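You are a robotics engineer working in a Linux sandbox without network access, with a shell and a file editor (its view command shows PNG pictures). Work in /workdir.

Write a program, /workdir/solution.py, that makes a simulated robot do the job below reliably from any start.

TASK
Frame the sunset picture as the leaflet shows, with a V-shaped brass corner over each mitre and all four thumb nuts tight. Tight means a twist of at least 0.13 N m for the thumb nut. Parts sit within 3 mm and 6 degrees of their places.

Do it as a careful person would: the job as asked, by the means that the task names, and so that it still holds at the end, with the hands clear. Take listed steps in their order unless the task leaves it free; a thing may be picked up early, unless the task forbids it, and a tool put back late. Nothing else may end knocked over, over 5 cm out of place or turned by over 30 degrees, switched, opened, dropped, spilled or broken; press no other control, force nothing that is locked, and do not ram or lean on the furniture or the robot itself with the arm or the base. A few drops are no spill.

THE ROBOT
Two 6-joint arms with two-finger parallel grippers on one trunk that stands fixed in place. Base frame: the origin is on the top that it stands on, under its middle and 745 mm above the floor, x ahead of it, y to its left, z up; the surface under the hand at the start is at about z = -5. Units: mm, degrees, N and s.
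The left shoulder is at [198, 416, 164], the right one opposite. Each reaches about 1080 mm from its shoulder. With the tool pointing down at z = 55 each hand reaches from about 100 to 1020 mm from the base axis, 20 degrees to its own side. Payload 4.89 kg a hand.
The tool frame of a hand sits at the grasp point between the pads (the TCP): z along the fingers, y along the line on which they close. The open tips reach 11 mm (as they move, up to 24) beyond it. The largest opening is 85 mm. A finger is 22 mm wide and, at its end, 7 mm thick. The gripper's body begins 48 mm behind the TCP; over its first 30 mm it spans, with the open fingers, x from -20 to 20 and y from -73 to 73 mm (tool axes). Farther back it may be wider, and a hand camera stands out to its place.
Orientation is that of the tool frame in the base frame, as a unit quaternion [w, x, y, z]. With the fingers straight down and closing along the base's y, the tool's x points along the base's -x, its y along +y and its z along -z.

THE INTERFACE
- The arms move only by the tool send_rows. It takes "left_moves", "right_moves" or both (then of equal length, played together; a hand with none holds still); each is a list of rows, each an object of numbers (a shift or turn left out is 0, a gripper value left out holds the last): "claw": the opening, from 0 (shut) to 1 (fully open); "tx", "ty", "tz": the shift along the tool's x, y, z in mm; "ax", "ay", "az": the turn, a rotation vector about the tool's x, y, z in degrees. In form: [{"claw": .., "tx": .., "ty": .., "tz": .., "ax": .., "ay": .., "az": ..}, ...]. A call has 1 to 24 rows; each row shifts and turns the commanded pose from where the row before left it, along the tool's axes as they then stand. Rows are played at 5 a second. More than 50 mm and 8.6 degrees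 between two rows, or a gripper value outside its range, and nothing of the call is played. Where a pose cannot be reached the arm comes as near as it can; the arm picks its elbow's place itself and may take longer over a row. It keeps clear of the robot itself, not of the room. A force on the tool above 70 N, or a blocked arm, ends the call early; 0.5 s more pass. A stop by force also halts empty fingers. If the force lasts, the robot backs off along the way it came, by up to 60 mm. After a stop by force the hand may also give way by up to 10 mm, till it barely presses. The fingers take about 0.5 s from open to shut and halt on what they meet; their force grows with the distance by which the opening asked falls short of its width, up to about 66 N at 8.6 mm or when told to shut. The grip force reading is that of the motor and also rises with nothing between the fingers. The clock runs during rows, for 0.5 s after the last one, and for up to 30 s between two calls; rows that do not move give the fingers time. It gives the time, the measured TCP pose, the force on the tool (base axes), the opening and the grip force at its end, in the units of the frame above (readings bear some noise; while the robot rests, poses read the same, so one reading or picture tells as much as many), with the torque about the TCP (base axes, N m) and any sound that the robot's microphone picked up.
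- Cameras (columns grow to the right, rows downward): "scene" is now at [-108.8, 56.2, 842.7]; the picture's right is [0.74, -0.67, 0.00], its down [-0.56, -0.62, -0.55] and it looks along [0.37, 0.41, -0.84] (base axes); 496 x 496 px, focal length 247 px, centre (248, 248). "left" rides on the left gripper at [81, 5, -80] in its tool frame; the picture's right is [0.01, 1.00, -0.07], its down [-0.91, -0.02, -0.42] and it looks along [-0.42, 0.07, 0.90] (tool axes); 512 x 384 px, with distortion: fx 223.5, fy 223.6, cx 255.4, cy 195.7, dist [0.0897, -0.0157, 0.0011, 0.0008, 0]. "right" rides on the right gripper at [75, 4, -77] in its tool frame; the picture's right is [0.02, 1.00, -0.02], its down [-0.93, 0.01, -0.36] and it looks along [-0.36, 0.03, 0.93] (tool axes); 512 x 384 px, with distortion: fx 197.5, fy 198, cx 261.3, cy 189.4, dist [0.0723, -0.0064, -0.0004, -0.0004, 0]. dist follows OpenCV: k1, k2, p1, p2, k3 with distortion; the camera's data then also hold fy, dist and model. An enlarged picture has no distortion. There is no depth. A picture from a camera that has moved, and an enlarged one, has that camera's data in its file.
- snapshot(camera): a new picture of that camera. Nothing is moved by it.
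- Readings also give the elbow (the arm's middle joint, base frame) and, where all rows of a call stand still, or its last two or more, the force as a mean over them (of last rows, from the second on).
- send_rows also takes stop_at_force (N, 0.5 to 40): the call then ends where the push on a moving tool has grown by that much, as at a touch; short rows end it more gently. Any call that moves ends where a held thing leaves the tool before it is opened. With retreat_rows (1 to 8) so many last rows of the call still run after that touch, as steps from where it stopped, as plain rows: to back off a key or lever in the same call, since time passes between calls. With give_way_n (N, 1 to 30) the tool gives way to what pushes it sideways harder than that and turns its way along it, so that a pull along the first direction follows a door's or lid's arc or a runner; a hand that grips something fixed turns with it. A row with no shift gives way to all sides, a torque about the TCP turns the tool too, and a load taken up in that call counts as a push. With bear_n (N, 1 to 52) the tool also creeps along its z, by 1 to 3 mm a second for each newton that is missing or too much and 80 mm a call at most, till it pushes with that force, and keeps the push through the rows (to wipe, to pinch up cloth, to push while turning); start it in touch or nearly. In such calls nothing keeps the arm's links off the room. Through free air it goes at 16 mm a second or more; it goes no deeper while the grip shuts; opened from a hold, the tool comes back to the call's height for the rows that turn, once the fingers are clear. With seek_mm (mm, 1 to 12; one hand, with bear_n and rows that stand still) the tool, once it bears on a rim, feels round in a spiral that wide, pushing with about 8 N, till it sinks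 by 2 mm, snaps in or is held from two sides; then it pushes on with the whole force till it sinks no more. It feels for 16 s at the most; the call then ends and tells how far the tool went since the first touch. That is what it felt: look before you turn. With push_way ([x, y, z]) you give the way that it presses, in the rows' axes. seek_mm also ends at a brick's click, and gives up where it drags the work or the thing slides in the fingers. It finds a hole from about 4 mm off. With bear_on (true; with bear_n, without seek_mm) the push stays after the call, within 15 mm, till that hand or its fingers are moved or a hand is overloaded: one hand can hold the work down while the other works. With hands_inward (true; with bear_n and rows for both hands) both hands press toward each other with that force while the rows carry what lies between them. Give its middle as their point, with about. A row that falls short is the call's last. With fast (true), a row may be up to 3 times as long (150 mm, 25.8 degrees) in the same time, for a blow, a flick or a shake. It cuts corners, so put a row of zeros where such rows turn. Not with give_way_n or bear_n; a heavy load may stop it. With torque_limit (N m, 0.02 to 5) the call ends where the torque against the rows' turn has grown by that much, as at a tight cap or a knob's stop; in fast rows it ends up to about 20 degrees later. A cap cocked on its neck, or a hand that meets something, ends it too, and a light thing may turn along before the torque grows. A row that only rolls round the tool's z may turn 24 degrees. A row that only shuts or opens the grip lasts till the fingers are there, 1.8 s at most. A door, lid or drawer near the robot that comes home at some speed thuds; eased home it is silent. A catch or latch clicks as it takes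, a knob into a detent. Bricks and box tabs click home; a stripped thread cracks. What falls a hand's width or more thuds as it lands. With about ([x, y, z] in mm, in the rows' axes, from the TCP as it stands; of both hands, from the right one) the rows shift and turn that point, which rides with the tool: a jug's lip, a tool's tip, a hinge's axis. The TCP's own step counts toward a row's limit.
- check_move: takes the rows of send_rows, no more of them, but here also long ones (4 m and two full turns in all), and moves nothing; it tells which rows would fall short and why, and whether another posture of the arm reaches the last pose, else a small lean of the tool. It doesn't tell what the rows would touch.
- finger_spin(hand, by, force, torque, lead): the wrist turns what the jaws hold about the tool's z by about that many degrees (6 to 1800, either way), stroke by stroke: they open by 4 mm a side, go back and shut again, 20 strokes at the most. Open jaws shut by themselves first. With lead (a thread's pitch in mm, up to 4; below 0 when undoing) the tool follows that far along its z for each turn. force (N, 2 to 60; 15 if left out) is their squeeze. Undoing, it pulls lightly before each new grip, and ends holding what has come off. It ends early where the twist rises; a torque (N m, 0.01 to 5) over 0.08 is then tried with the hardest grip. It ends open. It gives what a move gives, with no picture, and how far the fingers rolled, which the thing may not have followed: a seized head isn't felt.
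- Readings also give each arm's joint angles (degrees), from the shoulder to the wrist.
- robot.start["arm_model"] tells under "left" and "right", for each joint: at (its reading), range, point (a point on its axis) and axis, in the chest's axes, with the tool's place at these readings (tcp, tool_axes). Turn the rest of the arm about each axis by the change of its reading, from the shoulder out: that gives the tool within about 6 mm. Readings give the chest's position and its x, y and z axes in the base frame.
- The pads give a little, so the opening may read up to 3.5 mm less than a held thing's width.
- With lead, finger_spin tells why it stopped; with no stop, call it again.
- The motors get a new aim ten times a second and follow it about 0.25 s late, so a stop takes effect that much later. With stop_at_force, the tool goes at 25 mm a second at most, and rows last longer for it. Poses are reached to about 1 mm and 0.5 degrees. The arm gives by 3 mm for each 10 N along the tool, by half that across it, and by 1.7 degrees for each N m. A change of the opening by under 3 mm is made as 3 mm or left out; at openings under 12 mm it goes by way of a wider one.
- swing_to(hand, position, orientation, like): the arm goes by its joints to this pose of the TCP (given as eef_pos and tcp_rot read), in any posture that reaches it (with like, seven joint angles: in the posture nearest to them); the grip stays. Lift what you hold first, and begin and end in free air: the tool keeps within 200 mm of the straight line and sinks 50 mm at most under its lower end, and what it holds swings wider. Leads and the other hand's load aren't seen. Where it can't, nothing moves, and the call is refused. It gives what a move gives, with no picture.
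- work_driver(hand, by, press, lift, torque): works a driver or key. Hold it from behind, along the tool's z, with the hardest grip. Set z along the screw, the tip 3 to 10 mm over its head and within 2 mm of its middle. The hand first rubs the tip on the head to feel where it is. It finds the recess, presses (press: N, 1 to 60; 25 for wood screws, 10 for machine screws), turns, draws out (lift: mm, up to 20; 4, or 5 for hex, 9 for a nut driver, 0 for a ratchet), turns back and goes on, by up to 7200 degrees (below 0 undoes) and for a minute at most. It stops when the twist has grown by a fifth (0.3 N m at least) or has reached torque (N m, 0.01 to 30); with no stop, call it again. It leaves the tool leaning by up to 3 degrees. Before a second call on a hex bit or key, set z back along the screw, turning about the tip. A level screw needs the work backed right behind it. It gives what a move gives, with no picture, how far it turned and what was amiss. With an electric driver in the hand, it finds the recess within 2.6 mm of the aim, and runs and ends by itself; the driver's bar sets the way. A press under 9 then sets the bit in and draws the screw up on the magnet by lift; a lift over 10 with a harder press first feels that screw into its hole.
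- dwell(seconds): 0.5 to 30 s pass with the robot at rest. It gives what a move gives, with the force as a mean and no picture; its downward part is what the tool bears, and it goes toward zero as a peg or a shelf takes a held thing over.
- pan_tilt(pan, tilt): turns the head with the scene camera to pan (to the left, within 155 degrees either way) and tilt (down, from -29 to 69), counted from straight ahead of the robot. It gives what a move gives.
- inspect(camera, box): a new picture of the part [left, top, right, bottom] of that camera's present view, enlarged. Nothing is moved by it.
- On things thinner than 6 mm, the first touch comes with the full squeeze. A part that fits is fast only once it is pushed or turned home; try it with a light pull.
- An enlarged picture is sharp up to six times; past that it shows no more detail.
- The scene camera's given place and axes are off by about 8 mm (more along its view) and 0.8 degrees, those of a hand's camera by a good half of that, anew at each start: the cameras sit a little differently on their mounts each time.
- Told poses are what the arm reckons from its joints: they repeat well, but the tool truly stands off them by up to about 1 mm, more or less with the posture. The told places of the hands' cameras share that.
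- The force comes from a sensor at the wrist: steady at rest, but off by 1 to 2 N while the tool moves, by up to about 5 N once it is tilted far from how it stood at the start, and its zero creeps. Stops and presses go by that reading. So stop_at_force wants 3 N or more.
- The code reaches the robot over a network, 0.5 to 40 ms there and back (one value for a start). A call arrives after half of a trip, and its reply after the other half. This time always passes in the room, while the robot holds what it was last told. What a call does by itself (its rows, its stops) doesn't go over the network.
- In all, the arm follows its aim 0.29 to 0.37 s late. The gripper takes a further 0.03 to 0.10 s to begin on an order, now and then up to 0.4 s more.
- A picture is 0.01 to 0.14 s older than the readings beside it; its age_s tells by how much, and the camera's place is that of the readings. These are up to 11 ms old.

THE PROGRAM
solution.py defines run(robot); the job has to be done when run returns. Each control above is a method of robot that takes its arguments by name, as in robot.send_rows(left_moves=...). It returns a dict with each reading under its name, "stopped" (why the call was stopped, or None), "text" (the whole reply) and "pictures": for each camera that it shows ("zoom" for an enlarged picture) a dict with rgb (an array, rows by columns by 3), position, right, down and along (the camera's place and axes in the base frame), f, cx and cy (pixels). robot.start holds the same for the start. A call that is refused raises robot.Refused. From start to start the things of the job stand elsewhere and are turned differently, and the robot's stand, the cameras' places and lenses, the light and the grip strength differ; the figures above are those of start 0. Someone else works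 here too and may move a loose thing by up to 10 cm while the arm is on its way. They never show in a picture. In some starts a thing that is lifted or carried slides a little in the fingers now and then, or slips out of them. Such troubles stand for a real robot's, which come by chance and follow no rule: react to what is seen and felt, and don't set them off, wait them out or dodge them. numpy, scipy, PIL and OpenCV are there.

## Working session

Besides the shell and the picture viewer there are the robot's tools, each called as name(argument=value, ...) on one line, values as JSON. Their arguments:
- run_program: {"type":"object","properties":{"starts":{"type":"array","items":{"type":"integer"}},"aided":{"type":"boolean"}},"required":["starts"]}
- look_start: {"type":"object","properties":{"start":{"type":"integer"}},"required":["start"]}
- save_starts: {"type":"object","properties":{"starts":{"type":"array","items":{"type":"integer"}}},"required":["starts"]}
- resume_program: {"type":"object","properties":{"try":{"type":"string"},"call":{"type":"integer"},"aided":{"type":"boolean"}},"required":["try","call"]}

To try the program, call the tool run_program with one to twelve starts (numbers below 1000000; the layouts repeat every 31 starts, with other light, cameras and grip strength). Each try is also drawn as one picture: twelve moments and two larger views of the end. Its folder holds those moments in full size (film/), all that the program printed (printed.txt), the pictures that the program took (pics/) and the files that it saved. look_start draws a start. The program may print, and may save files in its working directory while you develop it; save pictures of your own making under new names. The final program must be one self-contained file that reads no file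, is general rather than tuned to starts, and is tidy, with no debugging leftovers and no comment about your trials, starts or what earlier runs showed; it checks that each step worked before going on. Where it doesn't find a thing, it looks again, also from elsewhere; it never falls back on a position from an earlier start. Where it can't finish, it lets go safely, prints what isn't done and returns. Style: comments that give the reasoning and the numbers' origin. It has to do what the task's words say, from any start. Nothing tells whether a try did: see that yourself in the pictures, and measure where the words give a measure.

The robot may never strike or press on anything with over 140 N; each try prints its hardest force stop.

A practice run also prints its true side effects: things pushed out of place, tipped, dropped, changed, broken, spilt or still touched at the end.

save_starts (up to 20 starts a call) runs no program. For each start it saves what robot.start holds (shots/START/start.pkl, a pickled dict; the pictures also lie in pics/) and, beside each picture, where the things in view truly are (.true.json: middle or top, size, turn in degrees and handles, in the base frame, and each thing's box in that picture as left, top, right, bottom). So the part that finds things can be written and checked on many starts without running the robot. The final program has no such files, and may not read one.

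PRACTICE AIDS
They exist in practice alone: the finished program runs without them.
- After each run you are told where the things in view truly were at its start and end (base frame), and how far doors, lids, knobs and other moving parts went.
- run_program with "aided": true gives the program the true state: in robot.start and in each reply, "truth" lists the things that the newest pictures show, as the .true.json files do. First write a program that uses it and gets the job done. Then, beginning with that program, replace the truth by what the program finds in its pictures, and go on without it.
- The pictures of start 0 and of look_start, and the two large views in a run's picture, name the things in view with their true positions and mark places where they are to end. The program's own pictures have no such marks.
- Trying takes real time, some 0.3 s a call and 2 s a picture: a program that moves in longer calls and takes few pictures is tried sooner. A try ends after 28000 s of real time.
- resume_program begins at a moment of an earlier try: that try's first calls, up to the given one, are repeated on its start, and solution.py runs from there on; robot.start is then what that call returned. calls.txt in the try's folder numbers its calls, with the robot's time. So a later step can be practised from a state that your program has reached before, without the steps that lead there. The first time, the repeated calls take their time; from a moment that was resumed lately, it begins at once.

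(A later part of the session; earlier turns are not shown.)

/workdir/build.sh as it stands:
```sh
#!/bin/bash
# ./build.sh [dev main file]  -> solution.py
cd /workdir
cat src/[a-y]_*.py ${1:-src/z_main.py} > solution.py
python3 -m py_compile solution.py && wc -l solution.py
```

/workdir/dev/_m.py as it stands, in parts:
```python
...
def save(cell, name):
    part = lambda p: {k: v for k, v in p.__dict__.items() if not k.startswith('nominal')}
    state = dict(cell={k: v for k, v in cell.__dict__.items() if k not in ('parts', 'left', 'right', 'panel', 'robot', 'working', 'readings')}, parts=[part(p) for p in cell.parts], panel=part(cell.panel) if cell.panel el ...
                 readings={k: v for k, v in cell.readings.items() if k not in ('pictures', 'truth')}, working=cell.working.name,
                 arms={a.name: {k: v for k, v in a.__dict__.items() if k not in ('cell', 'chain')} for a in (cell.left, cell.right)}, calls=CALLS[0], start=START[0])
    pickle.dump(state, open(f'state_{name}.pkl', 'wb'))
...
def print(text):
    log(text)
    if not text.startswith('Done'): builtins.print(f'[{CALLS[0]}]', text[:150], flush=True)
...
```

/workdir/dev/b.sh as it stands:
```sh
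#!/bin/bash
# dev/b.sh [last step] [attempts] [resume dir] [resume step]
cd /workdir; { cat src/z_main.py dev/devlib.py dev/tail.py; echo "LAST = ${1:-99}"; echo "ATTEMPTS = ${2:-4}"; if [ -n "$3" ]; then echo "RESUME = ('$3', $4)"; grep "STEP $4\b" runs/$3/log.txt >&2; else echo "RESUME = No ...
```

run_program(starts=[434,435,436,437,438,439,440,441,442,443])

```text
start 434: the program ran to its end; ended at 1760 s after 1119 calls; force stops 0; side effects: none; picture: runs/056_start434/film.png
truly, at the start (base frame, mm): frame back panel middle [211.0, 660.0, 21.0], turned 88.0 degrees; sunset picture middle [259.0, 1066.0, 80.0], turned -178.0 degrees; black spacer middle [193.0, 929.0, 4.0], turned -80.0 degrees; cream window mount middle [367.0, 912.0, 9.0], turned -83.0 degrees; clear pane middle [257.0, 1113.0, 80.0], turned -178.0 degrees; long frame rail middle [310.0, 315.0, 7.0], turned -177.0 degrees; short frame rail middle [282.0, 366.0, 7.0], turned 6.0 degrees; long frame rail middle [316.0, 440.0, 7.0], turned 14.0 degrees; brass corner middle [245.0, 212.0, 10.0], turned -75.0 degrees; brass corner middle [319.0, 231.0, 10.0], turned -74.0 degrees; brass corner middle [393.0, 258.0, 10.0], turned 91.0 degrees; brass corner middle [471.0, 276.0, 10.0], turned 104.0 degrees; thumb nut middle [356.0, 709.0, 2.0], turned -148.0 degrees; thumb nut middle [340.0, 595.0, 2.0], turned -86.0 degrees; thumb nut middle [377.0, 777.0, 2.0], turned -45.0 degrees; mount rest middle [310.0, 957.0, 1.0], turned -84.0 degrees
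truly, at the end (base frame, mm): frame back panel middle [335.0, 600.0, 21.0], turned 111.0 degrees; sunset picture middle [334.0, 600.0, 11.0], turned -69.0 degrees; cream window mount middle [334.0, 600.0, 19.0], turned -69.0 degrees; clear pane middle [335.0, 600.0, 23.0], turned 110.0 degrees; long frame rail middle [254.0, 570.0, 21.0], turned -69.0 degrees; short frame rail middle [374.0, 496.0, 21.0], turned 21.0 degrees; long frame rail middle [415.0, 630.0, 21.0], turned 111.0 degrees; brass corner middle [426.0, 539.0, 34.0], turned 111.0 degrees; brass corner middle [307.0, 493.0, 34.0], turned 21.0 degrees; thumb nut middle [296.0, 469.0, 44.0], turned 68.0 degrees
truly, parts that move: light switch rocker turns from -7 (shut) to 7 (open) degrees: 7 at the start, 7 to 7 on the way, 7 at the end
Done: finding the kit.
Done: measuring the right camera.
Done: the picture.
Done: finding the pane.
Done: the spacer.
Done: the window mount.
Done: the pane.
Done: a long rail.
Trouble with a long rail: the long rail does not go down.
Done: a long rail.
Done: a short rail.
Done: a short rail.
Done: bringing the studs within reach.
Done: a brass corner.
Done: a brass corner.
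Done: a brass corner.
Done: a brass corner.
Done: a thumb nut.
Trouble with a thumb nut: the nut is not where it seemed to be.
Done: a thumb nut.
Trouble with a thumb nut: the nut is not where it seemed to be.
Done: a thumb nut.
Done: a thumb nut.
Done: taking the hands clear.

start 435: the program ran to its end; ended at 1317 s after 877 calls; force stops 0; side effects: none; picture: runs/056_start435/film.png
truly, at the start (base frame, mm): frame back panel middle [220.0, 27.0, 18.0], turned -7.0 degrees; sunset picture middle [283.0, 461.0, 72.0], turned -175.0 degrees; black spacer middle [255.0, 288.0, 3.0], turned -83.0 degrees; cream window mount middle [444.0, 295.0, 7.0], turned -96.0 degrees; long frame rail middle [299.0, -293.0, 5.0], turned 3.0 degrees; short frame rail middle [366.0, -231.0, 5.0], turned 1.0 degrees; long frame rail middle [324.0, -187.0, 5.0], turned 5.0 degrees; short frame rail middle [378.0, -116.0, 5.0], turned 21.0 degrees; brass corner middle [287.0, -401.0, 9.0], turned -66.0 degrees; brass corner middle [361.0, -385.0, 9.0], turned 108.0 degrees; brass corner middle [434.0, -363.0, 9.0], turned 89.0 degrees; thumb nut middle [478.0, 47.0, 1.0], turned -77.0 degrees; thumb nut middle [388.0, 8.0, 1.0], turned 107.0 degrees; thumb nut middle [392.0, 95.0, 1.0], turned 150.0 degrees; thumb nut middle [472.0, 153.0, 1.0], turned 52.0 degrees; framing leaflet middle [634.0, 4.0, 122.0], turned -85.0 degrees
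truly, at the end (base frame, mm): frame back panel middle [220.0, 27.0, 18.0], turned -7.0 degrees; sunset picture middle [220.0, 28.0, 9.0], turned 173.0 degrees; cream window mount middle [220.0, 27.0, 17.0], turned -7.0 degrees; clear pane middle [220.0, 27.0, 19.0], turned 173.0 degrees; long frame rail middle [210.0, -50.0, 18.0], turned -7.0 degrees; short frame rail middle [320.0, 14.0, 18.0], turned 83.0 degrees; long frame rail middle [230.0, 104.0, 18.0], turned 173.0 degrees; short frame rail middle [120.0, 39.0, 18.0], turned -97.0 degrees; brass corner middle [294.0, -40.0, 30.0], turned 83.0 degrees; brass corner middle [147.0, 94.0, 30.0], turned -97.0 degrees; brass corner middle [133.0, -21.0, 30.0], turned -7.0 degrees; brass corner middle [308.0, 74.0, 30.0], turned 173.0 degrees; thumb nut middle [326.0, 89.0, 38.0], turned -83.0 degrees; thumb nut middle [308.0, -58.0, 38.0], turned 117.0 degrees; thumb nut middle [114.0, -35.0, 38.0], turned 151.0 degrees
truly, parts that move: light switch rocker turns from -7 (shut) to 7 (open) degrees: 7 at the start, 7 to 7 on the way, 7 at the end; door lever turns from 0 (shut) to 40 (open) degrees: -0 at the start, -0 to -0 on the way, -0 at the end
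Done: finding the kit.
Done: measuring the right camera.
Done: the picture.
Done: finding the pane.
Done: the spacer.
Done: the window mount.
Done: the pane.
Trouble with a long rail: the long rail has moved.
Done: a long rail.
Done: a long rail.
Done: a short rail.
Done: a short rail.
Done: bringing the studs within reach.
Done: a brass corner.
Done: a brass corner.
Done: a brass corner.
Done: a brass corner.
Done: a thumb nut.
Done: a thumb nut.
Done: a thumb nut.
Done: a thumb nut.
Done: taking the hands clear.

start 436: the program ran to its end; ended at 1316 s after 838 calls; force stops 0; side effects: none; picture: runs/056_start436/film.png
truly, at the start (base frame, mm): frame back panel middle [375.0, 185.0, 24.0], turned -91.0 degrees; sunset picture middle [371.0, 630.0, 83.0], turned -4.0 degrees; black spacer middle [484.0, 449.0, 13.0], turned 89.0 degrees; cream window mount middle [327.0, 433.0, 12.0], turned 90.0 degrees; clear pane middle [367.0, 583.0, 83.0], turned -4.0 degrees; long frame rail middle [146.0, -146.0, 10.0], turned 164.0 degrees; short frame rail middle [211.0, -76.0, 10.0], turned 157.0 degrees; long frame rail middle [419.0, -176.0, 10.0], turned -10.0 degrees; short frame rail middle [330.0, 25.0, 10.0], turned -180.0 degrees; brass corner middle [150.0, -219.0, 12.0], turned -104.0 degrees; brass corner middle [219.0, -239.0, 12.0], turned 88.0 degrees; brass corner middle [289.0, -268.0, 12.0], turned -112.0 degrees; brass corner middle [370.0, -297.0, 12.0], turned 92.0 degrees; thumb nut middle [387.0, -68.0, 6.0], turned 70.0 degrees; thumb nut middle [400.0, -110.0, 6.0], turned -124.0 degrees; thumb nut middle [504.0, -73.0, 6.0], turned 77.0 degrees
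truly, at the end (base frame, mm): frame back panel middle [374.0, 185.0, 24.0], turned -91.0 degrees; sunset picture middle [374.0, 185.0, 15.0], turned -91.0 degrees; cream window mount middle [374.0, 185.0, 23.0], turned 89.0 degrees; clear pane middle [374.0, 185.0, 26.0], turned 89.0 degrees; long frame rail middle [459.0, 183.0, 24.0], turned 89.0 degrees; short frame rail middle [376.0, 295.0, 24.0], turned 179.0 degrees; long frame rail middle [289.0, 186.0, 24.0], turned -91.0 degrees; short frame rail middle [372.0, 74.0, 24.0], turned -1.0 degrees; brass corner middle [436.0, 95.0, 38.0], turned 89.0 degrees; brass corner middle [438.0, 273.0, 38.0], turned 179.0 degrees; brass corner middle [313.0, 274.0, 38.0], turned -91.0 degrees; brass corner middle [310.0, 96.0, 38.0], turned -1.0 degrees; thumb nut middle [457.0, 290.0, 47.0], turned -154.0 degrees; thumb nut middle [295.0, 293.0, 47.0], turned -66.0 degrees; thumb nut middle [291.0, 79.0, 47.0], turned -93.0 degrees; thumb nut middle [453.0, 76.0, 47.0], turned -129.0 degrees
truly, parts that move: light switch rocker turns from -7 (shut) to 7 (open) degrees: 7 at the start, 7 to 7 on the way, 7 at the end
Done: finding the kit.
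Done: measuring the right camera.
Done: the picture.
Done: finding the pane.
Done: the spacer.
Done: the window mount.
Done: the pane.
Done: a long rail.
Done: a long rail.
Done: a short rail.
Done: a short rail.
Done: bringing the studs within reach.
Done: a brass corner.
Done: a brass corner.
Done: a brass corner.
Done: a brass corner.
Done: a thumb nut.
Done: a thumb nut.
Done: a thumb nut.
Done: a thumb nut.
Done: taking the hands clear.

start 437: the program ran to its end; ended at 1548 s after 1020 calls; force stops 0; side effects: none; picture: runs/056_start437/film.png
truly, at the start (base frame, mm): frame back panel middle [268.0, 107.0, 18.0], turned -90.0 degrees; sunset picture middle [293.0, 548.0, 73.0], turned 2.0 degrees; black spacer middle [307.0, 415.0, 6.0], turned -79.0 degrees; cream window mount middle [497.0, 419.0, 7.0], turned -95.0 degrees; long frame rail middle [350.0, -46.0, 5.0], turned 3.0 degrees; short frame rail middle [334.0, -182.0, 5.0], turned -6.0 degrees; long frame rail middle [360.0, -96.0, 5.0], turned 1.0 degrees; short frame rail middle [113.0, -76.0, 5.0], turned -85.0 degrees; brass corner middle [190.0, -298.0, 9.0], turned -82.0 degrees; brass corner middle [269.0, -297.0, 9.0], turned -74.0 degrees; brass corner middle [352.0, -296.0, 9.0], turned -77.0 degrees; brass corner middle [445.0, -297.0, 9.0], turned -90.0 degrees; thumb nut middle [471.0, 67.0, 1.0], turned 93.0 degrees; thumb nut middle [392.0, 195.0, 1.0], turned -40.0 degrees; thumb nut middle [397.0, 57.0, 1.0], turned -128.0 degrees; framing leaflet middle [619.0, 74.0, 121.0], turned -88.0 degrees
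truly, at the end (base frame, mm): frame back panel middle [267.0, 106.0, 18.0], turned -91.0 degrees; sunset picture middle [266.0, 106.0, 9.0], turned -91.0 degrees; cream window mount middle [267.0, 106.0, 17.0], turned -91.0 degrees; clear pane middle [267.0, 107.0, 20.0], turned -91.0 degrees; long frame rail middle [188.0, 108.0, 18.0], turned -91.0 degrees; short frame rail middle [269.0, 209.0, 18.0], turned 179.0 degrees; long frame rail middle [346.0, 105.0, 18.0], turned 89.0 degrees; short frame rail middle [265.0, 3.0, 18.0], turned -1.0 degrees; brass corner middle [324.0, 22.0, 30.0], turned 89.0 degrees; brass corner middle [327.0, 189.0, 30.0], turned 179.0 degrees; brass corner middle [210.0, 190.0, 30.0], turned -91.0 degrees; brass corner middle [207.0, 24.0, 30.0], turned -1.0 degrees; thumb nut middle [344.0, 205.0, 39.0], turned 158.0 degrees; thumb nut middle [190.0, 8.0, 39.0], turned 19.0 degrees; thumb nut middle [341.0, 5.0, 39.0], turned -52.0 degrees
truly, parts that move: light switch rocker turns from -7 (shut) to 7 (open) degrees: 7 at the start, 7 to 7 on the way, 7 at the end
Done: finding the kit.
Done: measuring the right camera.
Done: the picture.
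Done: finding the pane.
Done: the spacer.
Done: the window mount.
Done: the pane.
Done: a long rail.
Done: a long rail.
Trouble with a short rail: the short rail has moved.
Done: a short rail.
Trouble with a short rail: the left arm: stopped in row 6 (left hand): the held thing left the tool; the commanded pose is now the measured one.
Done: a short rail.
Done: bringing the studs within reach.
Done: a brass corner.
Done: a brass corner.
Done: a brass corner.
Trouble with a brass corner: the left arm: stopped in row 7 (left hand): the held thing left the tool; the commanded pose is now the measured one.
Done: a brass corner.
Done: a thumb nut.
Done: a thumb nut.
Done: a thumb nut.
Done: a thumb nut.
Done: taking the hands clear.

start 438: the program ran to its end; ended at 1406 s after 915 calls; force stops 0; side effects: none; picture: runs/056_start438/film.png
truly, at the start (base frame, mm): frame back panel middle [298.0, 21.0, 23.0], turned 68.0 degrees; black spacer middle [226.0, 363.0, 12.0], turned -112.0 degrees; cream window mount middle [421.0, 318.0, 14.0], turned -107.0 degrees; clear pane middle [340.0, 491.0, 77.0], turned -6.0 degrees; long frame rail middle [288.0, -209.0, 10.0], turned 174.0 degrees; short frame rail middle [119.0, -90.0, 10.0], turned -107.0 degrees; long frame rail middle [322.0, -168.0, 10.0], turned -6.0 degrees; short frame rail middle [353.0, -288.0, 10.0], turned -16.0 degrees; brass corner middle [245.0, -351.0, 13.0], turned 88.0 degrees; brass corner middle [325.0, -369.0, 13.0], turned -93.0 degrees; brass corner middle [404.0, -386.0, 13.0], turned -78.0 degrees; thumb nut middle [436.0, 47.0, 6.0], turned -61.0 degrees; thumb nut middle [435.0, 157.0, 6.0], turned -5.0 degrees; thumb nut middle [437.0, -227.0,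 6.0], turned 125.0 degrees; framing leaflet middle [592.0, -26.0, 136.0], turned -96.0 degrees; corner rest middle [287.0, -363.0, 5.0], turned -102.0 degrees
truly, at the end (base frame, mm): frame back panel middle [297.0, 23.0, 23.0], turned 67.0 degrees; sunset picture middle [297.0, 23.0, 14.0], turned -113.0 degrees; cream window mount middle [297.0, 23.0, 21.0], turned -113.0 degrees; clear pane middle [297.0, 23.0, 24.0], turned -113.0 degrees; long frame rail middle [226.0, 53.0, 23.0], turned -113.0 degrees; short frame rail middle [337.0, 116.0, 23.0], turned 157.0 degrees; long frame rail middle [369.0, -8.0, 23.0], turned 67.0 degrees; short frame rail middle [258.0, -71.0, 23.0], turned -23.0 degrees; brass corner middle [319.0, -74.0, 35.0], turned 67.0 degrees; brass corner middle [213.0, -30.0, 35.0], turned -23.0 degrees; brass corner middle [382.0, 76.0, 35.0], turned 157.0 degrees; brass corner middle [276.0, 120.0, 35.0], turned -113.0 degrees; thumb nut middle [190.0, -39.0, 44.0], turned 60.0 degrees; thumb nut middle [328.0, -97.0, 44.0], turned 10.0 degrees; thumb nut middle [267.0, 142.0, 44.0], turned 56.0 degrees; thumb nut middle [404.0, 84.0, 44.0], turned 127.0 degrees
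truly, parts that move: light switch rocker turns from -7 (shut) to 7 (open) degrees: 7 at the start, 7 to 7 on the way, 7 at the end
Done: finding the kit.
Done: measuring the right camera.
Done: the picture.
Done: finding the pane.
Done: the spacer.
Done: the window mount.
Done: the pane.
Done: a long rail.
Trouble with a long rail: the long rail does not go down.
Done: a long rail.
Done: a short rail.
Done: a short rail.
Done: bringing the studs within reach.
Done: a brass corner.
Done: a brass corner.
Done: a brass corner.
Done: a brass corner.
Done: a thumb nut.
Done: a thumb nut.
Done: a thumb nut.
Done: a thumb nut.
Done: taking the hands clear.

start 439: the program ran to its end; ended at 1382 s after 887 calls; force stops 0; side effects: none; picture: runs/056_start439/film.png
truly, at the start (base frame, mm): frame back panel middle [295.0, 126.0, 21.0], turned -89.0 degrees; sunset picture middle [294.0, 527.0, 80.0], turned 180.0 degrees; black spacer middle [243.0, 396.0, 11.0], turned -91.0 degrees; cream window mount middle [434.0, 384.0, 10.0], turned -88.0 degrees; long frame rail middle [181.0, -263.0, 7.0], turned 178.0 degrees; short frame rail middle [341.0, -32.0, 7.0], turned -2.0 degrees; long frame rail middle [296.0, -100.0, 7.0], turned -7.0 degrees; short frame rail middle [228.0, -162.0, 7.0], turned -178.0 degrees; brass corner middle [199.0, -371.0, 10.0], turned -82.0 degrees; brass corner middle [275.0, -356.0, 10.0], turned 116.0 degrees; brass corner middle [362.0, -352.0, 10.0], turned -83.0 degrees; brass corner middle [437.0, -345.0, 10.0], turned 94.0 degrees; thumb nut middle [439.0, 29.0, 3.0], turned -57.0 degrees; thumb nut middle [468.0, 231.0, 3.0], turned 35.0 degrees; thumb nut middle [433.0, 103.0, 3.0], turned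 117.0 degrees; framing leaflet middle [603.0, 43.0, 133.0], turned -90.0 degrees
truly, at the end (base frame, mm): frame back panel middle [285.0, 103.0, 21.0], turned -91.0 degrees; sunset picture middle [285.0, 103.0, 11.0], turned -91.0 degrees; cream window mount middle [285.0, 103.0, 20.0], turned -91.0 degrees; clear pane middle [285.0, 103.0, 23.0], turned 89.0 degrees; long frame rail middle [369.0, 102.0, 21.0], turned 89.0 degrees; short frame rail middle [283.0, -8.0, 21.0], turned -1.0 degrees; long frame rail middle [200.0, 104.0, 21.0], turned -91.0 degrees; short frame rail middle [286.0, 213.0, 21.0], turned 179.0 degrees; brass corner middle [350.0, 190.0, 34.0], turned 179.0 degrees; brass corner middle [221.0, 14.0, 34.0], turned 0.0 degrees; brass corner middle [223.0, 193.0, 34.0], turned -91.0 degrees; brass corner middle [346.0, 13.0, 34.0], turned 89.0 degrees; thumb nut middle [365.0, -6.0, 43.0], turned -118.0 degrees; thumb nut middle [368.0, 209.0, 43.0], turned -47.0 degrees; thumb nut middle [202.0, -4.0, 43.0], turned 45.0 degrees; thumb nut middle [205.0, 211.0, 43.0], turned 179.0 degrees
truly, parts that move: light switch rocker turns from -7 (shut) to 7 (open) degrees: 7 at the start, 7 to 7 on the way, 7 at the end
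Done: finding the kit.
Done: measuring the right camera.
Done: the picture.
Done: finding the pane.
Done: the spacer.
Trouble with the window mount: the left arm: stopped in row 6 (left hand): the held thing left the tool; the commanded pose is now the measured one.
Done: the window mount.
Done: the pane.
Done: a long rail.
Trouble with a long rail: the left arm: stopped in row 6 (left hand): the held thing left the tool; the commanded pose is now the measured one.
Done: a long rail.
Done: a short rail.
Done: a short rail.
Done: bringing the studs within reach.
Done: a brass corner.
Done: a brass corner.
Done: a brass corner.
Done: a brass corner.
Done: a thumb nut.
Done: a thumb nut.
Done: a thumb nut.
Done: a thumb nut.
Done: taking the hands clear.

start 440: the program ran to its end; ended at 878 s after 400 calls; force stops 0; side effects: none; picture: runs/056_start440/film.png
truly, at the start (base frame, mm): frame back panel middle [264.0, 324.0, 20.0], turned -82.0 degrees; sunset picture middle [283.0, 695.0, 73.0], turned 3.0 degrees; black spacer middle [227.0, 564.0, 11.0], turned -88.0 degrees; cream window mount middle [399.0, 559.0, 10.0], turned -76.0 degrees; clear pane middle [281.0, 737.0, 73.0], turned 3.0 degrees; long frame rail middle [258.0, 133.0, 7.0], turned -2.0 degrees; short frame rail middle [320.0, -72.0, 7.0], turned -172.0 degrees; long frame rail middle [288.0, 25.0, 7.0], turned 11.0 degrees; short frame rail middle [119.0, -31.0, 7.0], turned 117.0 degrees; brass corner middle [231.0, -138.0, 11.0], turned -89.0 degrees; brass corner middle [318.0, -137.0, 11.0], turned -83.0 degrees; brass corner middle [401.0, -134.0, 11.0], turned -84.0 degrees; brass corner middle [484.0, -135.0, 11.0], turned 80.0 degrees; thumb nut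 middle [453.0, 389.0, 4.0], turned -114.0 degrees; thumb nut middle [455.0, 201.0, 4.0], turned -111.0 degrees; thumb nut middle [483.0, 35.0, 4.0], turned -179.0 degrees
truly, at the end (base frame, mm): frame back panel middle [279.0, 324.0, 20.0], turned -84.0 degrees; sunset picture middle [279.0, 324.0, 11.0], turned -84.0 degrees; black spacer middle [279.0, 324.0, 15.0], turned -84.0 degrees; cream window mount middle [279.0, 324.0, 18.0], turned -84.0 degrees; clear pane middle [278.0, 326.0, 28.0], turned -84.0 degrees; long frame rail middle [258.0, 133.0, 7.0], turned -2.0 degrees; short frame rail middle [320.0, -72.0, 7.0], turned -172.0 degrees; long frame rail middle [288.0, 25.0, 7.0], turned 11.0 degrees; short frame rail middle [119.0, -31.0, 7.0], turned 117.0 degrees; brass corner middle [231.0, -138.0, 11.0], turned -89.0 degrees; brass corner middle [318.0, -137.0, 11.0], turned -83.0 degrees; brass corner middle [401.0, -134.0, 11.0], turned -84.0 degrees; brass corner middle [484.0, -135.0, 11.0], turned 80.0 degrees
truly, parts that move: light switch rocker turns from -7 (shut) to 7 (open) degrees: 7 at the start, 7 to 7 on the way, 7 at the end
Done: finding the kit.
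Done: measuring the right camera.
Done: the picture.
Done: finding the pane.
Done: the spacer.
Done: the window mount.
Trouble with the pane: the pane does not lie flat on the panel.
Trouble with the pane: the fingers missed the pane.
Trouble with the pane: the fingers missed the pane.
Trouble with the pane: the fingers missed the pane.
Trouble with the pane: the fingers missed the pane.
Trouble with the pane: the fingers missed the pane.
Trouble with the pane: the fingers missed the pane.
Trouble with the pane: the fingers missed the pane.
Trouble with the pane: the fingers missed the pane.
Not done: the pane, a long rail, a long rail, a short rail, a short rail, bringing the studs within reach, a brass corner, a brass corner, a brass corner, a brass corner, a thumb nut, a thumb nut, a thumb nut, a thumb nut.
Done: taking the hands clear.

start 441: the program ran to its end; ended at 1337 s after 863 calls; force stops 0; side effects: none; picture: runs/056_start441/film.png
truly, at the start (base frame, mm): frame back panel middle [358.0, 67.0, 22.0], turned -98.0 degrees; sunset picture middle [400.0, 505.0, 80.0], turned -7.0 degrees; black spacer middle [295.0, 348.0, 13.0], turned -107.0 degrees; cream window mount middle [462.0, 319.0, 12.0], turned -101.0 degrees; clear pane middle [394.0, 460.0, 80.0], turned -7.0 degrees; long frame rail middle [330.0, -213.0, 9.0], turned -14.0 degrees; short frame rail middle [304.0, -94.0, 9.0], turned 6.0 degrees; long frame rail middle [353.0, -170.0, 9.0], turned -13.0 degrees; short frame rail middle [309.0, -284.0, 9.0], turned 0.0 degrees; brass corner middle [254.0, -354.0, 13.0], turned -100.0 degrees; brass corner middle [324.0, -370.0, 13.0], turned -105.0 degrees; brass corner middle [402.0, -378.0, 13.0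], turned 61.0 degrees; brass corner middle [478.0, -399.0, 13.0], turned 66.0 degrees; thumb nut middle [501.0, 107.0, 5.0], turned -167.0 degrees; thumb nut middle [452.0, -149.0, 5.0], turned -101.0 degrees; framing leaflet middle [643.0, -58.0, 136.0], turned -97.0 degrees
truly, at the end (base frame, mm): frame back panel middle [356.0, 66.0, 22.0], turned -99.0 degrees; sunset picture middle [356.0, 66.0, 13.0], turned -99.0 degrees; cream window mount middle [357.0, 66.0, 21.0], turned -99.0 degrees; clear pane middle [356.0, 66.0, 24.0], turned 81.0 degrees; long frame rail middle [275.0, 79.0, 22.0], turned -99.0 degrees; short frame rail middle [340.0, -40.0, 22.0], turned -9.0 degrees; long frame rail middle [438.0, 54.0, 22.0], turned 81.0 degrees; short frame rail middle [373.0, 172.0, 22.0], turned 171.0 degrees; brass corner middle [404.0, -29.0, 35.0], turned 81.0 degrees; brass corner middle [283.0, -10.0, 35.0], turned -9.0 degrees; brass corner middle [309.0, 162.0, 35.0], turned -99.0 degrees; brass corner middle [430.0, 143.0, 35.0], turned 171.0 degrees; thumb nut middle [294.0, 181.0, 44.0], turned 109.0 degrees; thumb nut middle [450.0, 157.0, 44.0], turned -93.0 degrees; thumb nut middle [419.0, -49.0, 44.0], turned -93.0 degrees; thumb nut middle [263.0, -25.0, 44.0], turned 174.0 degrees
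Done: finding the kit.
Done: measuring the right camera.
Done: the picture.
Done: finding the pane.
Done: the spacer.
Done: the window mount.
Done: the pane.
Done: a long rail.
Done: a long rail.
Done: a short rail.
Done: a short rail.
Done: bringing the studs within reach.
Done: a brass corner.
Done: a brass corner.
Done: a brass corner.
Done: a brass corner.
Done: a thumb nut.
Done: a thumb nut.
Done: a thumb nut.
Done: a thumb nut.
Done: taking the hands clear.

start 442: the program ran to its end; ended at 1428 s after 899 calls; force stops 0; side effects: none; picture: runs/056_start442/film.png
truly, at the start (base frame, mm): frame back panel middle [255.0, 203.0, 20.0], turned -6.0 degrees; black spacer middle [248.0, 508.0, 9.0], turned -86.0 degrees; cream window mount middle [448.0, 502.0, 8.0], turned -82.0 degrees; long frame rail middle [335.0, -142.0, 6.0], turned 13.0 degrees; short frame rail middle [365.0, -4.0, 6.0], turned -176.0 degrees; long frame rail middle [377.0, -53.0, 6.0], turned 4.0 degrees; short frame rail middle [331.0, 58.0, 6.0], turned 16.0 degrees; brass corner middle [129.0, -244.0, 9.0], turned 118.0 degrees; brass corner middle [211.0, -236.0, 9.0], turned -80.0 degrees; brass corner middle [286.0, -226.0, 9.0], turned -82.0 degrees; brass corner middle [370.0, -213.0, 9.0], turned 122.0 degrees; thumb nut middle [465.0, 164.0, 2.0], turned -69.0 degrees; thumb nut middle [426.0, 276.0, 2.0], turned 138.0 degrees; thumb nut middle [500.0, 48.0, 2.0], turned 161.0 degrees; thumb nut middle [401.0, 130.0, 2.0], turned -16.0 degrees; framing leaflet middle [641.0, 108.0, 128.0], turned -86.0 degrees
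truly, at the end (base frame, mm): frame back panel middle [261.0, 166.0, 20.0], turned -7.0 degrees; sunset picture middle [261.0, 166.0, 10.0], turned 173.0 degrees; cream window mount middle [261.0, 166.0, 18.0], turned -7.0 degrees; clear pane middle [261.0, 166.0, 21.0], turned 173.0 degrees; long frame rail middle [270.0, 247.0, 20.0], turned 173.0 degrees; short frame rail middle [155.0, 179.0, 20.0], turned -97.0 degrees; long frame rail middle [252.0, 85.0, 20.0], turned -7.0 degrees; short frame rail middle [367.0, 154.0, 20.0], turned 83.0 degrees; brass corner middle [168.0, 115.0, 33.0], turned -7.0 degrees; brass corner middle [183.0, 236.0, 33.0], turned -97.0 degrees; brass corner middle [339.0, 96.0, 33.0], turned 83.0 degrees; brass corner middle [353.0, 216.0, 33.0], turned 174.0 degrees; thumb nut middle [150.0, 100.0, 41.0], turned -71.0 degrees; thumb nut middle [373.0, 232.0, 41.0], turned 110.0 degrees; thumb nut middle [168.0, 256.0, 41.0], turned 79.0 degrees; thumb nut middle [355.0, 76.0, 41.0], turned -10.0 degrees
truly, parts that move: light switch rocker turns from -7 (shut) to 7 (open) degrees: 7 at the start, 7 to 7 on the way, 7 at the end
Done: finding the kit.
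Done: measuring the right camera.
Done: the picture.
Done: finding the pane.
Done: the spacer.
Done: the window mount.
Done: the pane.
Done: a long rail.
Done: a long rail.
Done: a short rail.
Done: a short rail.
Done: bringing the studs within reach.
Done: a brass corner.
Done: a brass corner.
Done: a brass corner.
Trouble with a brass corner: the corner is not where it seemed to be.
Done: a brass corner.
Done: a thumb nut.
Done: a thumb nut.
Done: a thumb nut.
Done: a thumb nut.
Done: taking the hands clear.

start 443: the program ran to its end; ended at 1367 s after 901 calls; force stops 0; side effects: none; picture: runs/056_start443/film.png
truly, at the start (base frame, mm): frame back panel middle [257.0, 62.0, 20.0], turned -177.0 degrees; sunset picture middle [298.0, 529.0, 74.0], turned -180.0 degrees; black spacer middle [446.0, 399.0, 10.0], turned 70.0 degrees; cream window mount middle [269.0, 394.0, 9.0], turned 91.0 degrees; clear pane middle [297.0, 572.0, 74.0], turned -180.0 degrees; long frame rail middle [279.0, -177.0, 7.0], turned 179.0 degrees; short frame rail middle [317.0, -223.0, 7.0], turned -2.0 degrees; long frame rail middle [386.0, -84.0, 7.0], turned 20.0 degrees; short frame rail middle [33.0, -190.0, 7.0], turned -121.0 degrees; brass corner middle [257.0, -281.0, 10.0], turned -105.0 degrees; brass corner middle [337.0, -294.0, 10.0], turned -86.0 degrees; brass corner middle [417.0, -298.0, 10.0], turned 91.0 degrees; brass corner middle [494.0, -302.0, 10.0], turned 109.0 degrees; thumb nut middle [404.0, 216.0, 3.0], turned 35.0 degrees; thumb nut middle [486.0, 36.0, 3.0], turned -165.0 degrees; light switch rocker middle [704.0, 390.0, 450.0], turned to 7.0 degrees (shut -7.0, open 7.0)
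truly, at the end (base frame, mm): frame back panel middle [258.0, 60.0, 20.0], turned -178.0 degrees; sunset picture middle [258.0, 60.0, 11.0], turned -178.0 degrees; cream window mount middle [258.0, 60.0, 19.0], turned 2.0 degrees; clear pane middle [258.0, 60.0, 22.0], turned 2.0 degrees; long frame rail middle [261.0, -18.0, 20.0], turned 2.0 degrees; short frame rail middle [359.0, 64.0, 20.0], turned 92.0 degrees; long frame rail middle [255.0, 138.0, 20.0], turned -178.0 degrees; short frame rail middle [157.0, 56.0, 20.0], turned -88.0 degrees; brass corner middle [338.0, 121.0, 32.0], turned -178.0 degrees; brass corner middle [342.0, 6.0, 32.0], turned 92.0 degrees; brass corner middle [174.0, 115.0, 32.0], turned -88.0 degrees; brass corner middle [179.0, -1.0, 32.0], turned 2.0 degrees; thumb nut middle [354.0, 139.0, 41.0], turned -140.0 degrees; thumb nut middle [359.0, -11.0, 41.0], turned 62.0 degrees; thumb nut middle [157.0, 131.0, 41.0], turned 80.0 degrees; thumb nut middle [162.0, -18.0, 41.0], turned 25.0 degrees
truly, parts that move: light switch rocker turns from -7 (shut) to 7 (open) degrees: 7 at the start, 7 to 7 on the way, 7 at the end
Done: finding the kit.
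Done: measuring the right camera.
Done: the picture.
Done: finding the pane.
Done: the spacer.
Trouble with the window mount: the left arm: stopped in row 15 (left hand): the held thing left the tool; the commanded pose is now the measured one.
Done: the window mount.
Done: the pane.
Done: a long rail.
Done: a long rail.
Done: a short rail.
Done: a short rail.
Done: bringing the studs within reach.
Trouble with a brass corner: the left arm: stopped in row 5 (left hand): the held thing left the tool; the commanded pose is now the measured one.
Done: a brass corner.
Done: a brass corner.
Trouble with a brass corner: the corner is not where it seemed to be.
Done: a brass corner.
Done: a brass corner.
Done: a thumb nut.
Done: a thumb nut.
Done: a thumb nut.
Done: a thumb nut.
Done: taking the hands clear.
```

```bash
cd /workdir; ls runs/056_start440 runs/056_start440/film | head -40; ls runs/056_start440/pics | wc -l; python3 -c "
from PIL import Image
import glob
print(Image.open('runs/056_start440/film.png').size)
for f in sorted(glob.glob('runs/056_start440/film/*.png'))[-3:]: print(f, Image.open(f).size)"; cat dev/mm.py
```

```text
runs/056_start440:
calls.txt
film
film.png
pics
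printed.txt
solution.py

runs/056_start440/film:
00_0s.png
01_26s.png
02_64s.png
03_89s.png
04_141s.png
05_208s.png
06_262s.png
07_362s.png
08_465s.png
09_595s.png
10_827s.png
11_878s.png
184
(1280, 1000)
runs/056_start440/film/09_595s.png (640, 400)
runs/056_start440/film/10_827s.png (640, 400)
runs/056_start440/film/11_878s.png (640, 400)
#!/usr/bin/env python3
# dev/mm.py RUN start:call start:call ... [-c cols -s scale]: montage across tries -> dev/m.png
import sys, pickle, cv2, numpy as np, glob
a = sys.argv[1:]; cols, sc = 3, 0.8
if '-c' in a: i = a.index('-c'); cols = int(a[i+1]); del a[i:i+2]
if '-s' in a: i = a.index('-s'); sc = float(a[i+1]); del a[i:i+2]
ims, last = [], None
for item in a[1:]:
    s, calls = item.split(':')
    pics = pickle.load(open(glob.glob(f'/workdir/runs/{a[0]}_start{s}')[0] + '/pics.pkl', 'rb'))
    for c in calls.split(','):
        p = min(pics, key=lambda p: abs(p['call'] - int(c)))
        im = cv2.imdecode(p['rgb'], 1)[..., ::-1].copy(); im = cv2.resize(im, (int(512*sc), int(384*sc)), interpolation=cv2.INTER_AREA)
        cv2.putText(im, f"{s}:{p['call']}", (3, 14), 0, .5, (0, 255, 255), 1); ims.append(im)
cols = min(cols, len(ims))
while len(ims) % cols: ims.append(ims[0]*0)
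cv2.imwrite('/workdir/dev/m.png', np.vstack([np.hstack(ims[i:i+cols]) for i in range(0, len(ims), cols)]))
```

View /workdir/runs/056_start440/film.png

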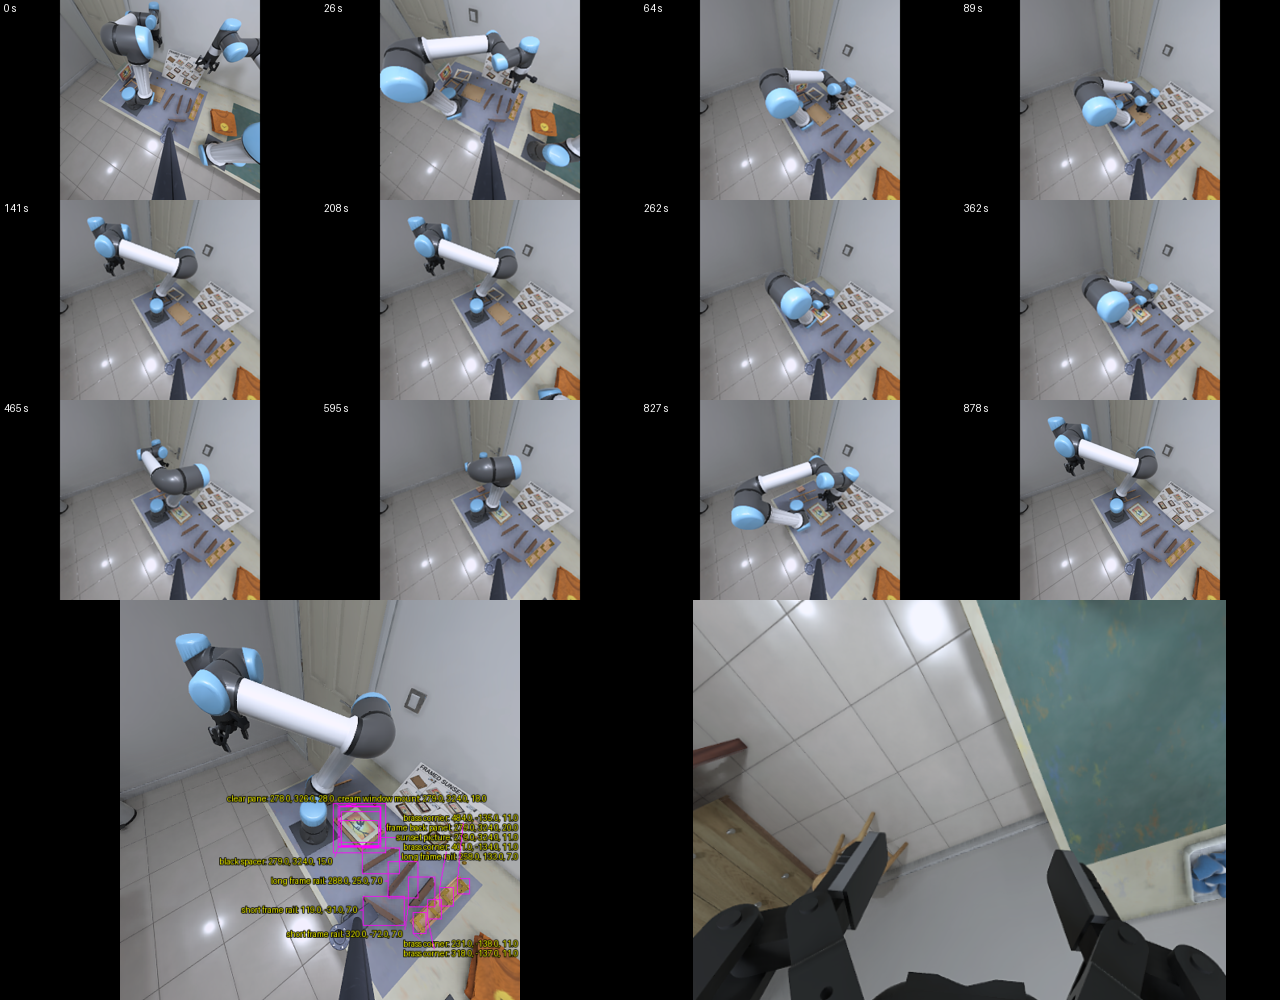

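```bash
cd /workdir && sed -n 175,250p runs/056_start440/calls.txt | cut -c1-150; ls runs/056_start440/pics | sed -n 1,184p | grep png | tr '\n' ' '
```

```text
175 339.2 s send_rows
176 340.1 s send_rows
177 340.1 s snapshot
178 342.0 s send_rows
179 343.1 s send_rows
180 344.8 s send_rows
181 345.6 s send_rows
182 345.7 s snapshot
183 349.5 s send_rows
184 350.4 s send_rows
185 350.4 s snapshot
186 352.3 s send_rows
187 353.2 s send_rows
188 353.2 s snapshot
189 354.9 s send_rows
190 355.9 s send_rows
191 358.9 s send_rows
192 360.0 s send_rows
193 361.7 s send_rows
194 363.4 s send_rows
195 367.1 s send_rows
196 368.8 s send_rows
197 370.5 s send_rows
198 374.1 s send_rows
199 375.8 s send_rows
200 378.5 s send_rows
201 379.4 s send_rows
202 380.2 s send_rows
203 380.3 s snapshot
204 385.1 s send_rows
205 387.5 s send_rows
206 388.8 s send_rows
207 390.5 s send_rows
208 394.2 s send_rows
209 395.1 s send_rows
210 395.1 s snapshot
211 395.2 s inspect
212 397.1 s send_rows
213 398.0 s send_rows
214 401.8 s send_rows
215 403.3 s send_rows
216 407.0 s send_rows
217 408.7 s send_rows
218 410.6 s send_rows
219 411.6 s send_rows
220 413.6 s send_rows
221 416.6 s send_rows
222 418.3 s send_rows
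223 419.4 s send_rows
224 422.4 s send_rows
225 424.1 s send_rows
226 425.2 s send_rows
227 427.9 s send_rows
228 428.8 s send_rows
229 428.8 s snapshot
230 431.0 s send_rows
231 431.9 s send_rows
232 431.9 s snapshot
233 443.2 s send_rows
234 444.1 s send_rows
235 444.1 s snapshot
236 445.5 s send_rows
237 446.4 s send_rows
238 446.4 s snapshot
239 464.6 s send_rows
240 465.4 s send_rows
241 465.4 s snapshot
242 468.4 s send_rows
243 470.9 s send_rows
244 472.0 s send_rows
245 473.1 s send_rows
246 474.2 s send_rows
247 475.9 s send_rows
248 479.4 s send_rows
249 480.3 s send_rows
250 480.4 s snapshot
000_left.png 000_right.png 000_scene.png 003_scene.png 006_left.png 010_left.png 016_left.png 020_left.png 023_left.png 027_left.png 030_left.png 034_scene.png 038_left.png 041_left.png 045_left.png 049_left.png 053_left.png 056_left.png 060_left.png 063_left.png 067_left.png 081_left.png 091_right.png 094_right.png 098_right.png 101_right.png 105_right.png 108_right.png 112_right.png 116_right.png 123_left.png 127_left.png 135_left.png 136_zoom.png 158_left.png 161_left.png 164_left.png 167_left.png 170_left.png 176_left.png 179_left.png 182_left.png 198_left.png 201_left.png 204_left.png 207_left.png 213_left.png 216_left.png 219_left.png 235_left.png 243_left.png 244_zoom.png 264_left.png 267_left.png 270_left.png 273_left.png 277_left.png 286_left.png 289_left.png 293_left.png 297_left.png 302_left.png 311_left.png 314_left.png 318_left.png 321_left.png 324_left.png 335_left.png 338_left.png 341_left.png 345_left.png 348_left.png 357_left.png 361_left.png 364_left.png 367_left.png 370_left.png 380_left.png 383_left.png 386_left.png 389_left.png 393_left.png 402_left.png 405_left.png 408_left.png 413_left.png 417_left.png 427_left.png 430_left.png 433_left.png 436_left.png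 439_left.png 
```

```bash
cd /workdir && cat dev/off.py dev/devlib.py
```

```text
# offline helpers: from dev.off import *
import sys,os,pickle,glob,json
exec(''.join(open(f).read() for f in sorted(glob.glob('/workdir/src/[a-y]_*.py'))))
exec(open('/workdir/dev/devlib.py').read())
from PIL import Image,ImageDraw
def draw(picture,outline=None,points=None,k=1,col=(255,0,255)):
    im=np.clip(picture.rgb,0,255).astype(np.uint8).copy()
    if k!=1: im=cv2.resize(im,None,fx=k,fy=k,interpolation=cv2.INTER_CUBIC)
    for pts,c in ((outline.points if outline is not None else None,col),(points,(0,255,0))):
        if pts is None: continue
        px,d=picture.project(np.asarray(pts,float))
        for p in px[d>5]: cv2.circle(im,tuple(np.round(((p+.5)*k-.5)*8).astype(int)),4,c,-1,cv2.LINE_AA,3)
    return im
def sheet(ims,out='/workdir/dev/m.png',c=3):
    h=max(i.shape[0] for i in ims);w=max(i.shape[1] for i in ims);r=(len(ims)+c-1)//c
    M=np.zeros((h*r,w*min(c,len(ims)),3),np.uint8)
    for k,i in enumerate(ims): M[k//c*h:k//c*h+i.shape[0],k%c*w:k%c*w+i.shape[1]]=i if i.ndim==3 else i[...,None]
    Image.fromarray(M).save(out)
def rectify(picture,frame,xr,yr,step=0.5):
    xs,ys=np.meshgrid(np.arange(*xr,step),np.arange(*yr,step)[::-1])
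    px,d=picture.project(apply(frame,np.stack([xs,ys,0*xs],-1)))
    im=picture.colours(px); im[(px<0).any(-1)|(px>picture.size-1).any(-1)]=0
    return np.clip(im,0,255).astype(np.uint8)

import pickle, os, time, traceback, builtins
np.set_printoptions(suppress=True, precision=2, linewidth=200)
TRACE = []; CALLS = [0]; TRUTH = {}; DEBUG = []; START = [None]; NOW = [0]; LOG = []; T0 = time.time()
def log(*a):
    LOG.append(' '.join([f'[{CALLS[0]} {NOW[0]:.0f}s]'] + [str(round(float(x), 2) if isinstance(x, (float, np.floating)) else x) for x in a]))
    if LOGFILE: open('log.txt', 'a').write(LOG[-1] + '\n')
LOGFILE = False
_call = Cell.call
def call(self, name, **kw):
    CALLS[0] += 1
    r = _call(self, name, **kw); NOW[0] = r.get('time', NOW[0])
    if r.get('truth'): TRUTH['now'] = r['truth']
    TRACE.append(dict(call=CALLS[0], name=name, args=kw, **{k: v for k, v in r.items() if k != 'pictures'}))
    for line in r.get('text', '').split('\n'):
        if any(w in line.lower() for w in ('sound', 'heard', 'left the', 'slid', 'short', 'thud', 'crack', 'click')): log('   TEXT', line[:200])
    return r
Cell.call = call
def P(pose): return np.r_[pose[:3, 3], yaw_of(pose), tilt_of(pose)].round(1)
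def save(cell, name):
    part = lambda p: {k: v for k, v in p.__dict__.items() if not k.startswith('nominal')}
    state = dict(cell={k: v for k, v in cell.__dict__.items() if k not in ('parts', 'left', 'right', 'panel', 'robot', 'working', 'readings')}, parts=[part(p) for p in cell.parts], panel=part(cell.panel) if cell.panel else None,
                 readings={k: v for k, v in cell.readings.items() if k not in ('pictures', 'truth')}, working=cell.working.name,
                 arms={a.name: {k: v for k, v in a.__dict__.items() if k not in ('cell', 'chain')} for a in (cell.left, cell.right)}, calls=CALLS[0], start=START[0])
    pickle.dump(state, open(f'state_{name}.pkl', 'wb'))
def load(robot, path):
    state = pickle.load(open(path, 'rb'))
    class Fake: start = state['start']
    cell = Cell(Fake); cell.robot = robot; START[0] = state['start']
    cell.__dict__.update(state['cell']); cell.readings.update(state['readings']); cell.readings.update(robot and robot.start or {}); cell.working = getattr(cell, state['working'])
    def part(d):
        p = Part(d['kind'], d['pose'], d['scale']); p.__dict__.update(d); return p
    cell.parts = [part(d) for d in state['parts']]; cell.panel = part(state['panel']) if state['panel'] else None
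    for a in (cell.left, cell.right): a.__dict__.update(state['arms'][a.name])
    CALLS[0] = state['calls']
    return cell
NAMES = {'frame back panel': 'panel', 'sunset picture': 'picture', 'black spacer': 'spacer', 'cream window mount': 'mount', 'clear pane': 'pane',
         'long frame rail': 'long rail', 'short frame rail': 'short rail', 'brass corner': 'corner', 'thumb nut': 'nut'}
def truth_pose(t, s):
    k = NAMES[t['name']]; T = lying(*t['centre'], t['yaw'])
    if k == 'panel': return T @ shift(z=(13 - 24.25) * s)
    if k in ('picture', 'pane') and t['tilt'] > 45: return T @ turn('x', 90) @ shift(z=-1.5 * s)
    if k in THICKNESS: return T @ shift(z=-THICKNESS[k] / 2 * s)
    if k in RAIL_HALF: return T @ turn('z', 180) @ shift(0, -3 * s, -11 * s)
    if k == 'corner': return T @ turn('z', 180) @ shift(17.5 * s, 17.5 * s, -2 * s)
    return T @ shift(z=-6.75 * s)
def from_truth(cell, things):
    s = [t for t in things if t['name'] == 'frame back panel'][0]['size'][0] / 238
    cell.scale = s
    for t in things:
        if t['name'] in NAMES:
            p = Part(NAMES[t['name']], truth_pose(t, s), s)
            if p.kind == 'panel': cell.panel = p
            else: cell.parts.append(p)
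        if t['name'] == 'framing leaflet': cell.leaflet = lying(*t['centre'][:2], t['foot_top_z'][0], t['yaw'] + 90) @ shift(-t['size'][1] / 2)
FITS = []; PICS = []
def pack(p): return dict({k: v for k, v in p.__dict__.items() if k not in ('clear', 'grain')}, rgb=cv2.imencode('.jpg', p.rgb.astype(np.uint8), [cv2.IMWRITE_JPEG_QUALITY, 97, cv2.IMWRITE_JPEG_SAMPLING_FACTOR, cv2.IMWRITE_JPEG_SAMPLING_FACTOR_444])[1])
def unpack(d):
    p = Picture.__new__(Picture); p.__dict__.update(d); p.rgb = cv2.imdecode(d['rgb'], 1).astype(np.float32); return p
_fit_pose = fit_pose
def fit_pose(pictures, outline, pose, spread, reaches=(4, 2, 1), frame=None, hidden=(), tolerance=0.7):
    r = _fit_pose(pictures, outline, pose, spread, reaches, frame, hidden, tolerance)
    if LOGFILE: FITS.append(dict(call=CALLS[0], pictures=[pack(p) for p in pictures], outline=outline.columns(), pose=pose, spread=spread, reaches=reaches, frame=frame, hidden=hidden, tolerance=tolerance, result=r))
    return r
_init = Picture.__init__
def init(self, *a, **k):
    _init(self, *a, **k); self.call = CALLS[0]; self.truth = TRUTH.get('now')
    if LOGFILE:
        PICS.append(self)
        if len(PICS) > 12: PICS[-13] = pack(PICS[-13])
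Picture.__init__ = init
def dump():
    pickle.dump(TRACE, open('trace.pkl', 'wb'))
    pickle.dump(dict(fits=FITS, debug=DEBUG), open('fits.pkl', 'wb')); pickle.dump([p if isinstance(p, dict) else pack(p) for p in PICS], open('pics.pkl', 'wb'))
```

```bash
cd /workdir && python3 - <<'EOF'
from PIL import Image
fs=['243_left','244_zoom','264_left','267_left','270_left','273_left']
M=Image.new('RGB',(1536,768))
for i,f in enumerate(fs): M.paste(Image.open(f'runs/056_start440/pics/{f}.png').resize((512,384)),(i%3*512,i//3*384))
M.save('dev/m.png')
EOF
dev/b.sh 7 3
```

```text
2885 solution.py
```

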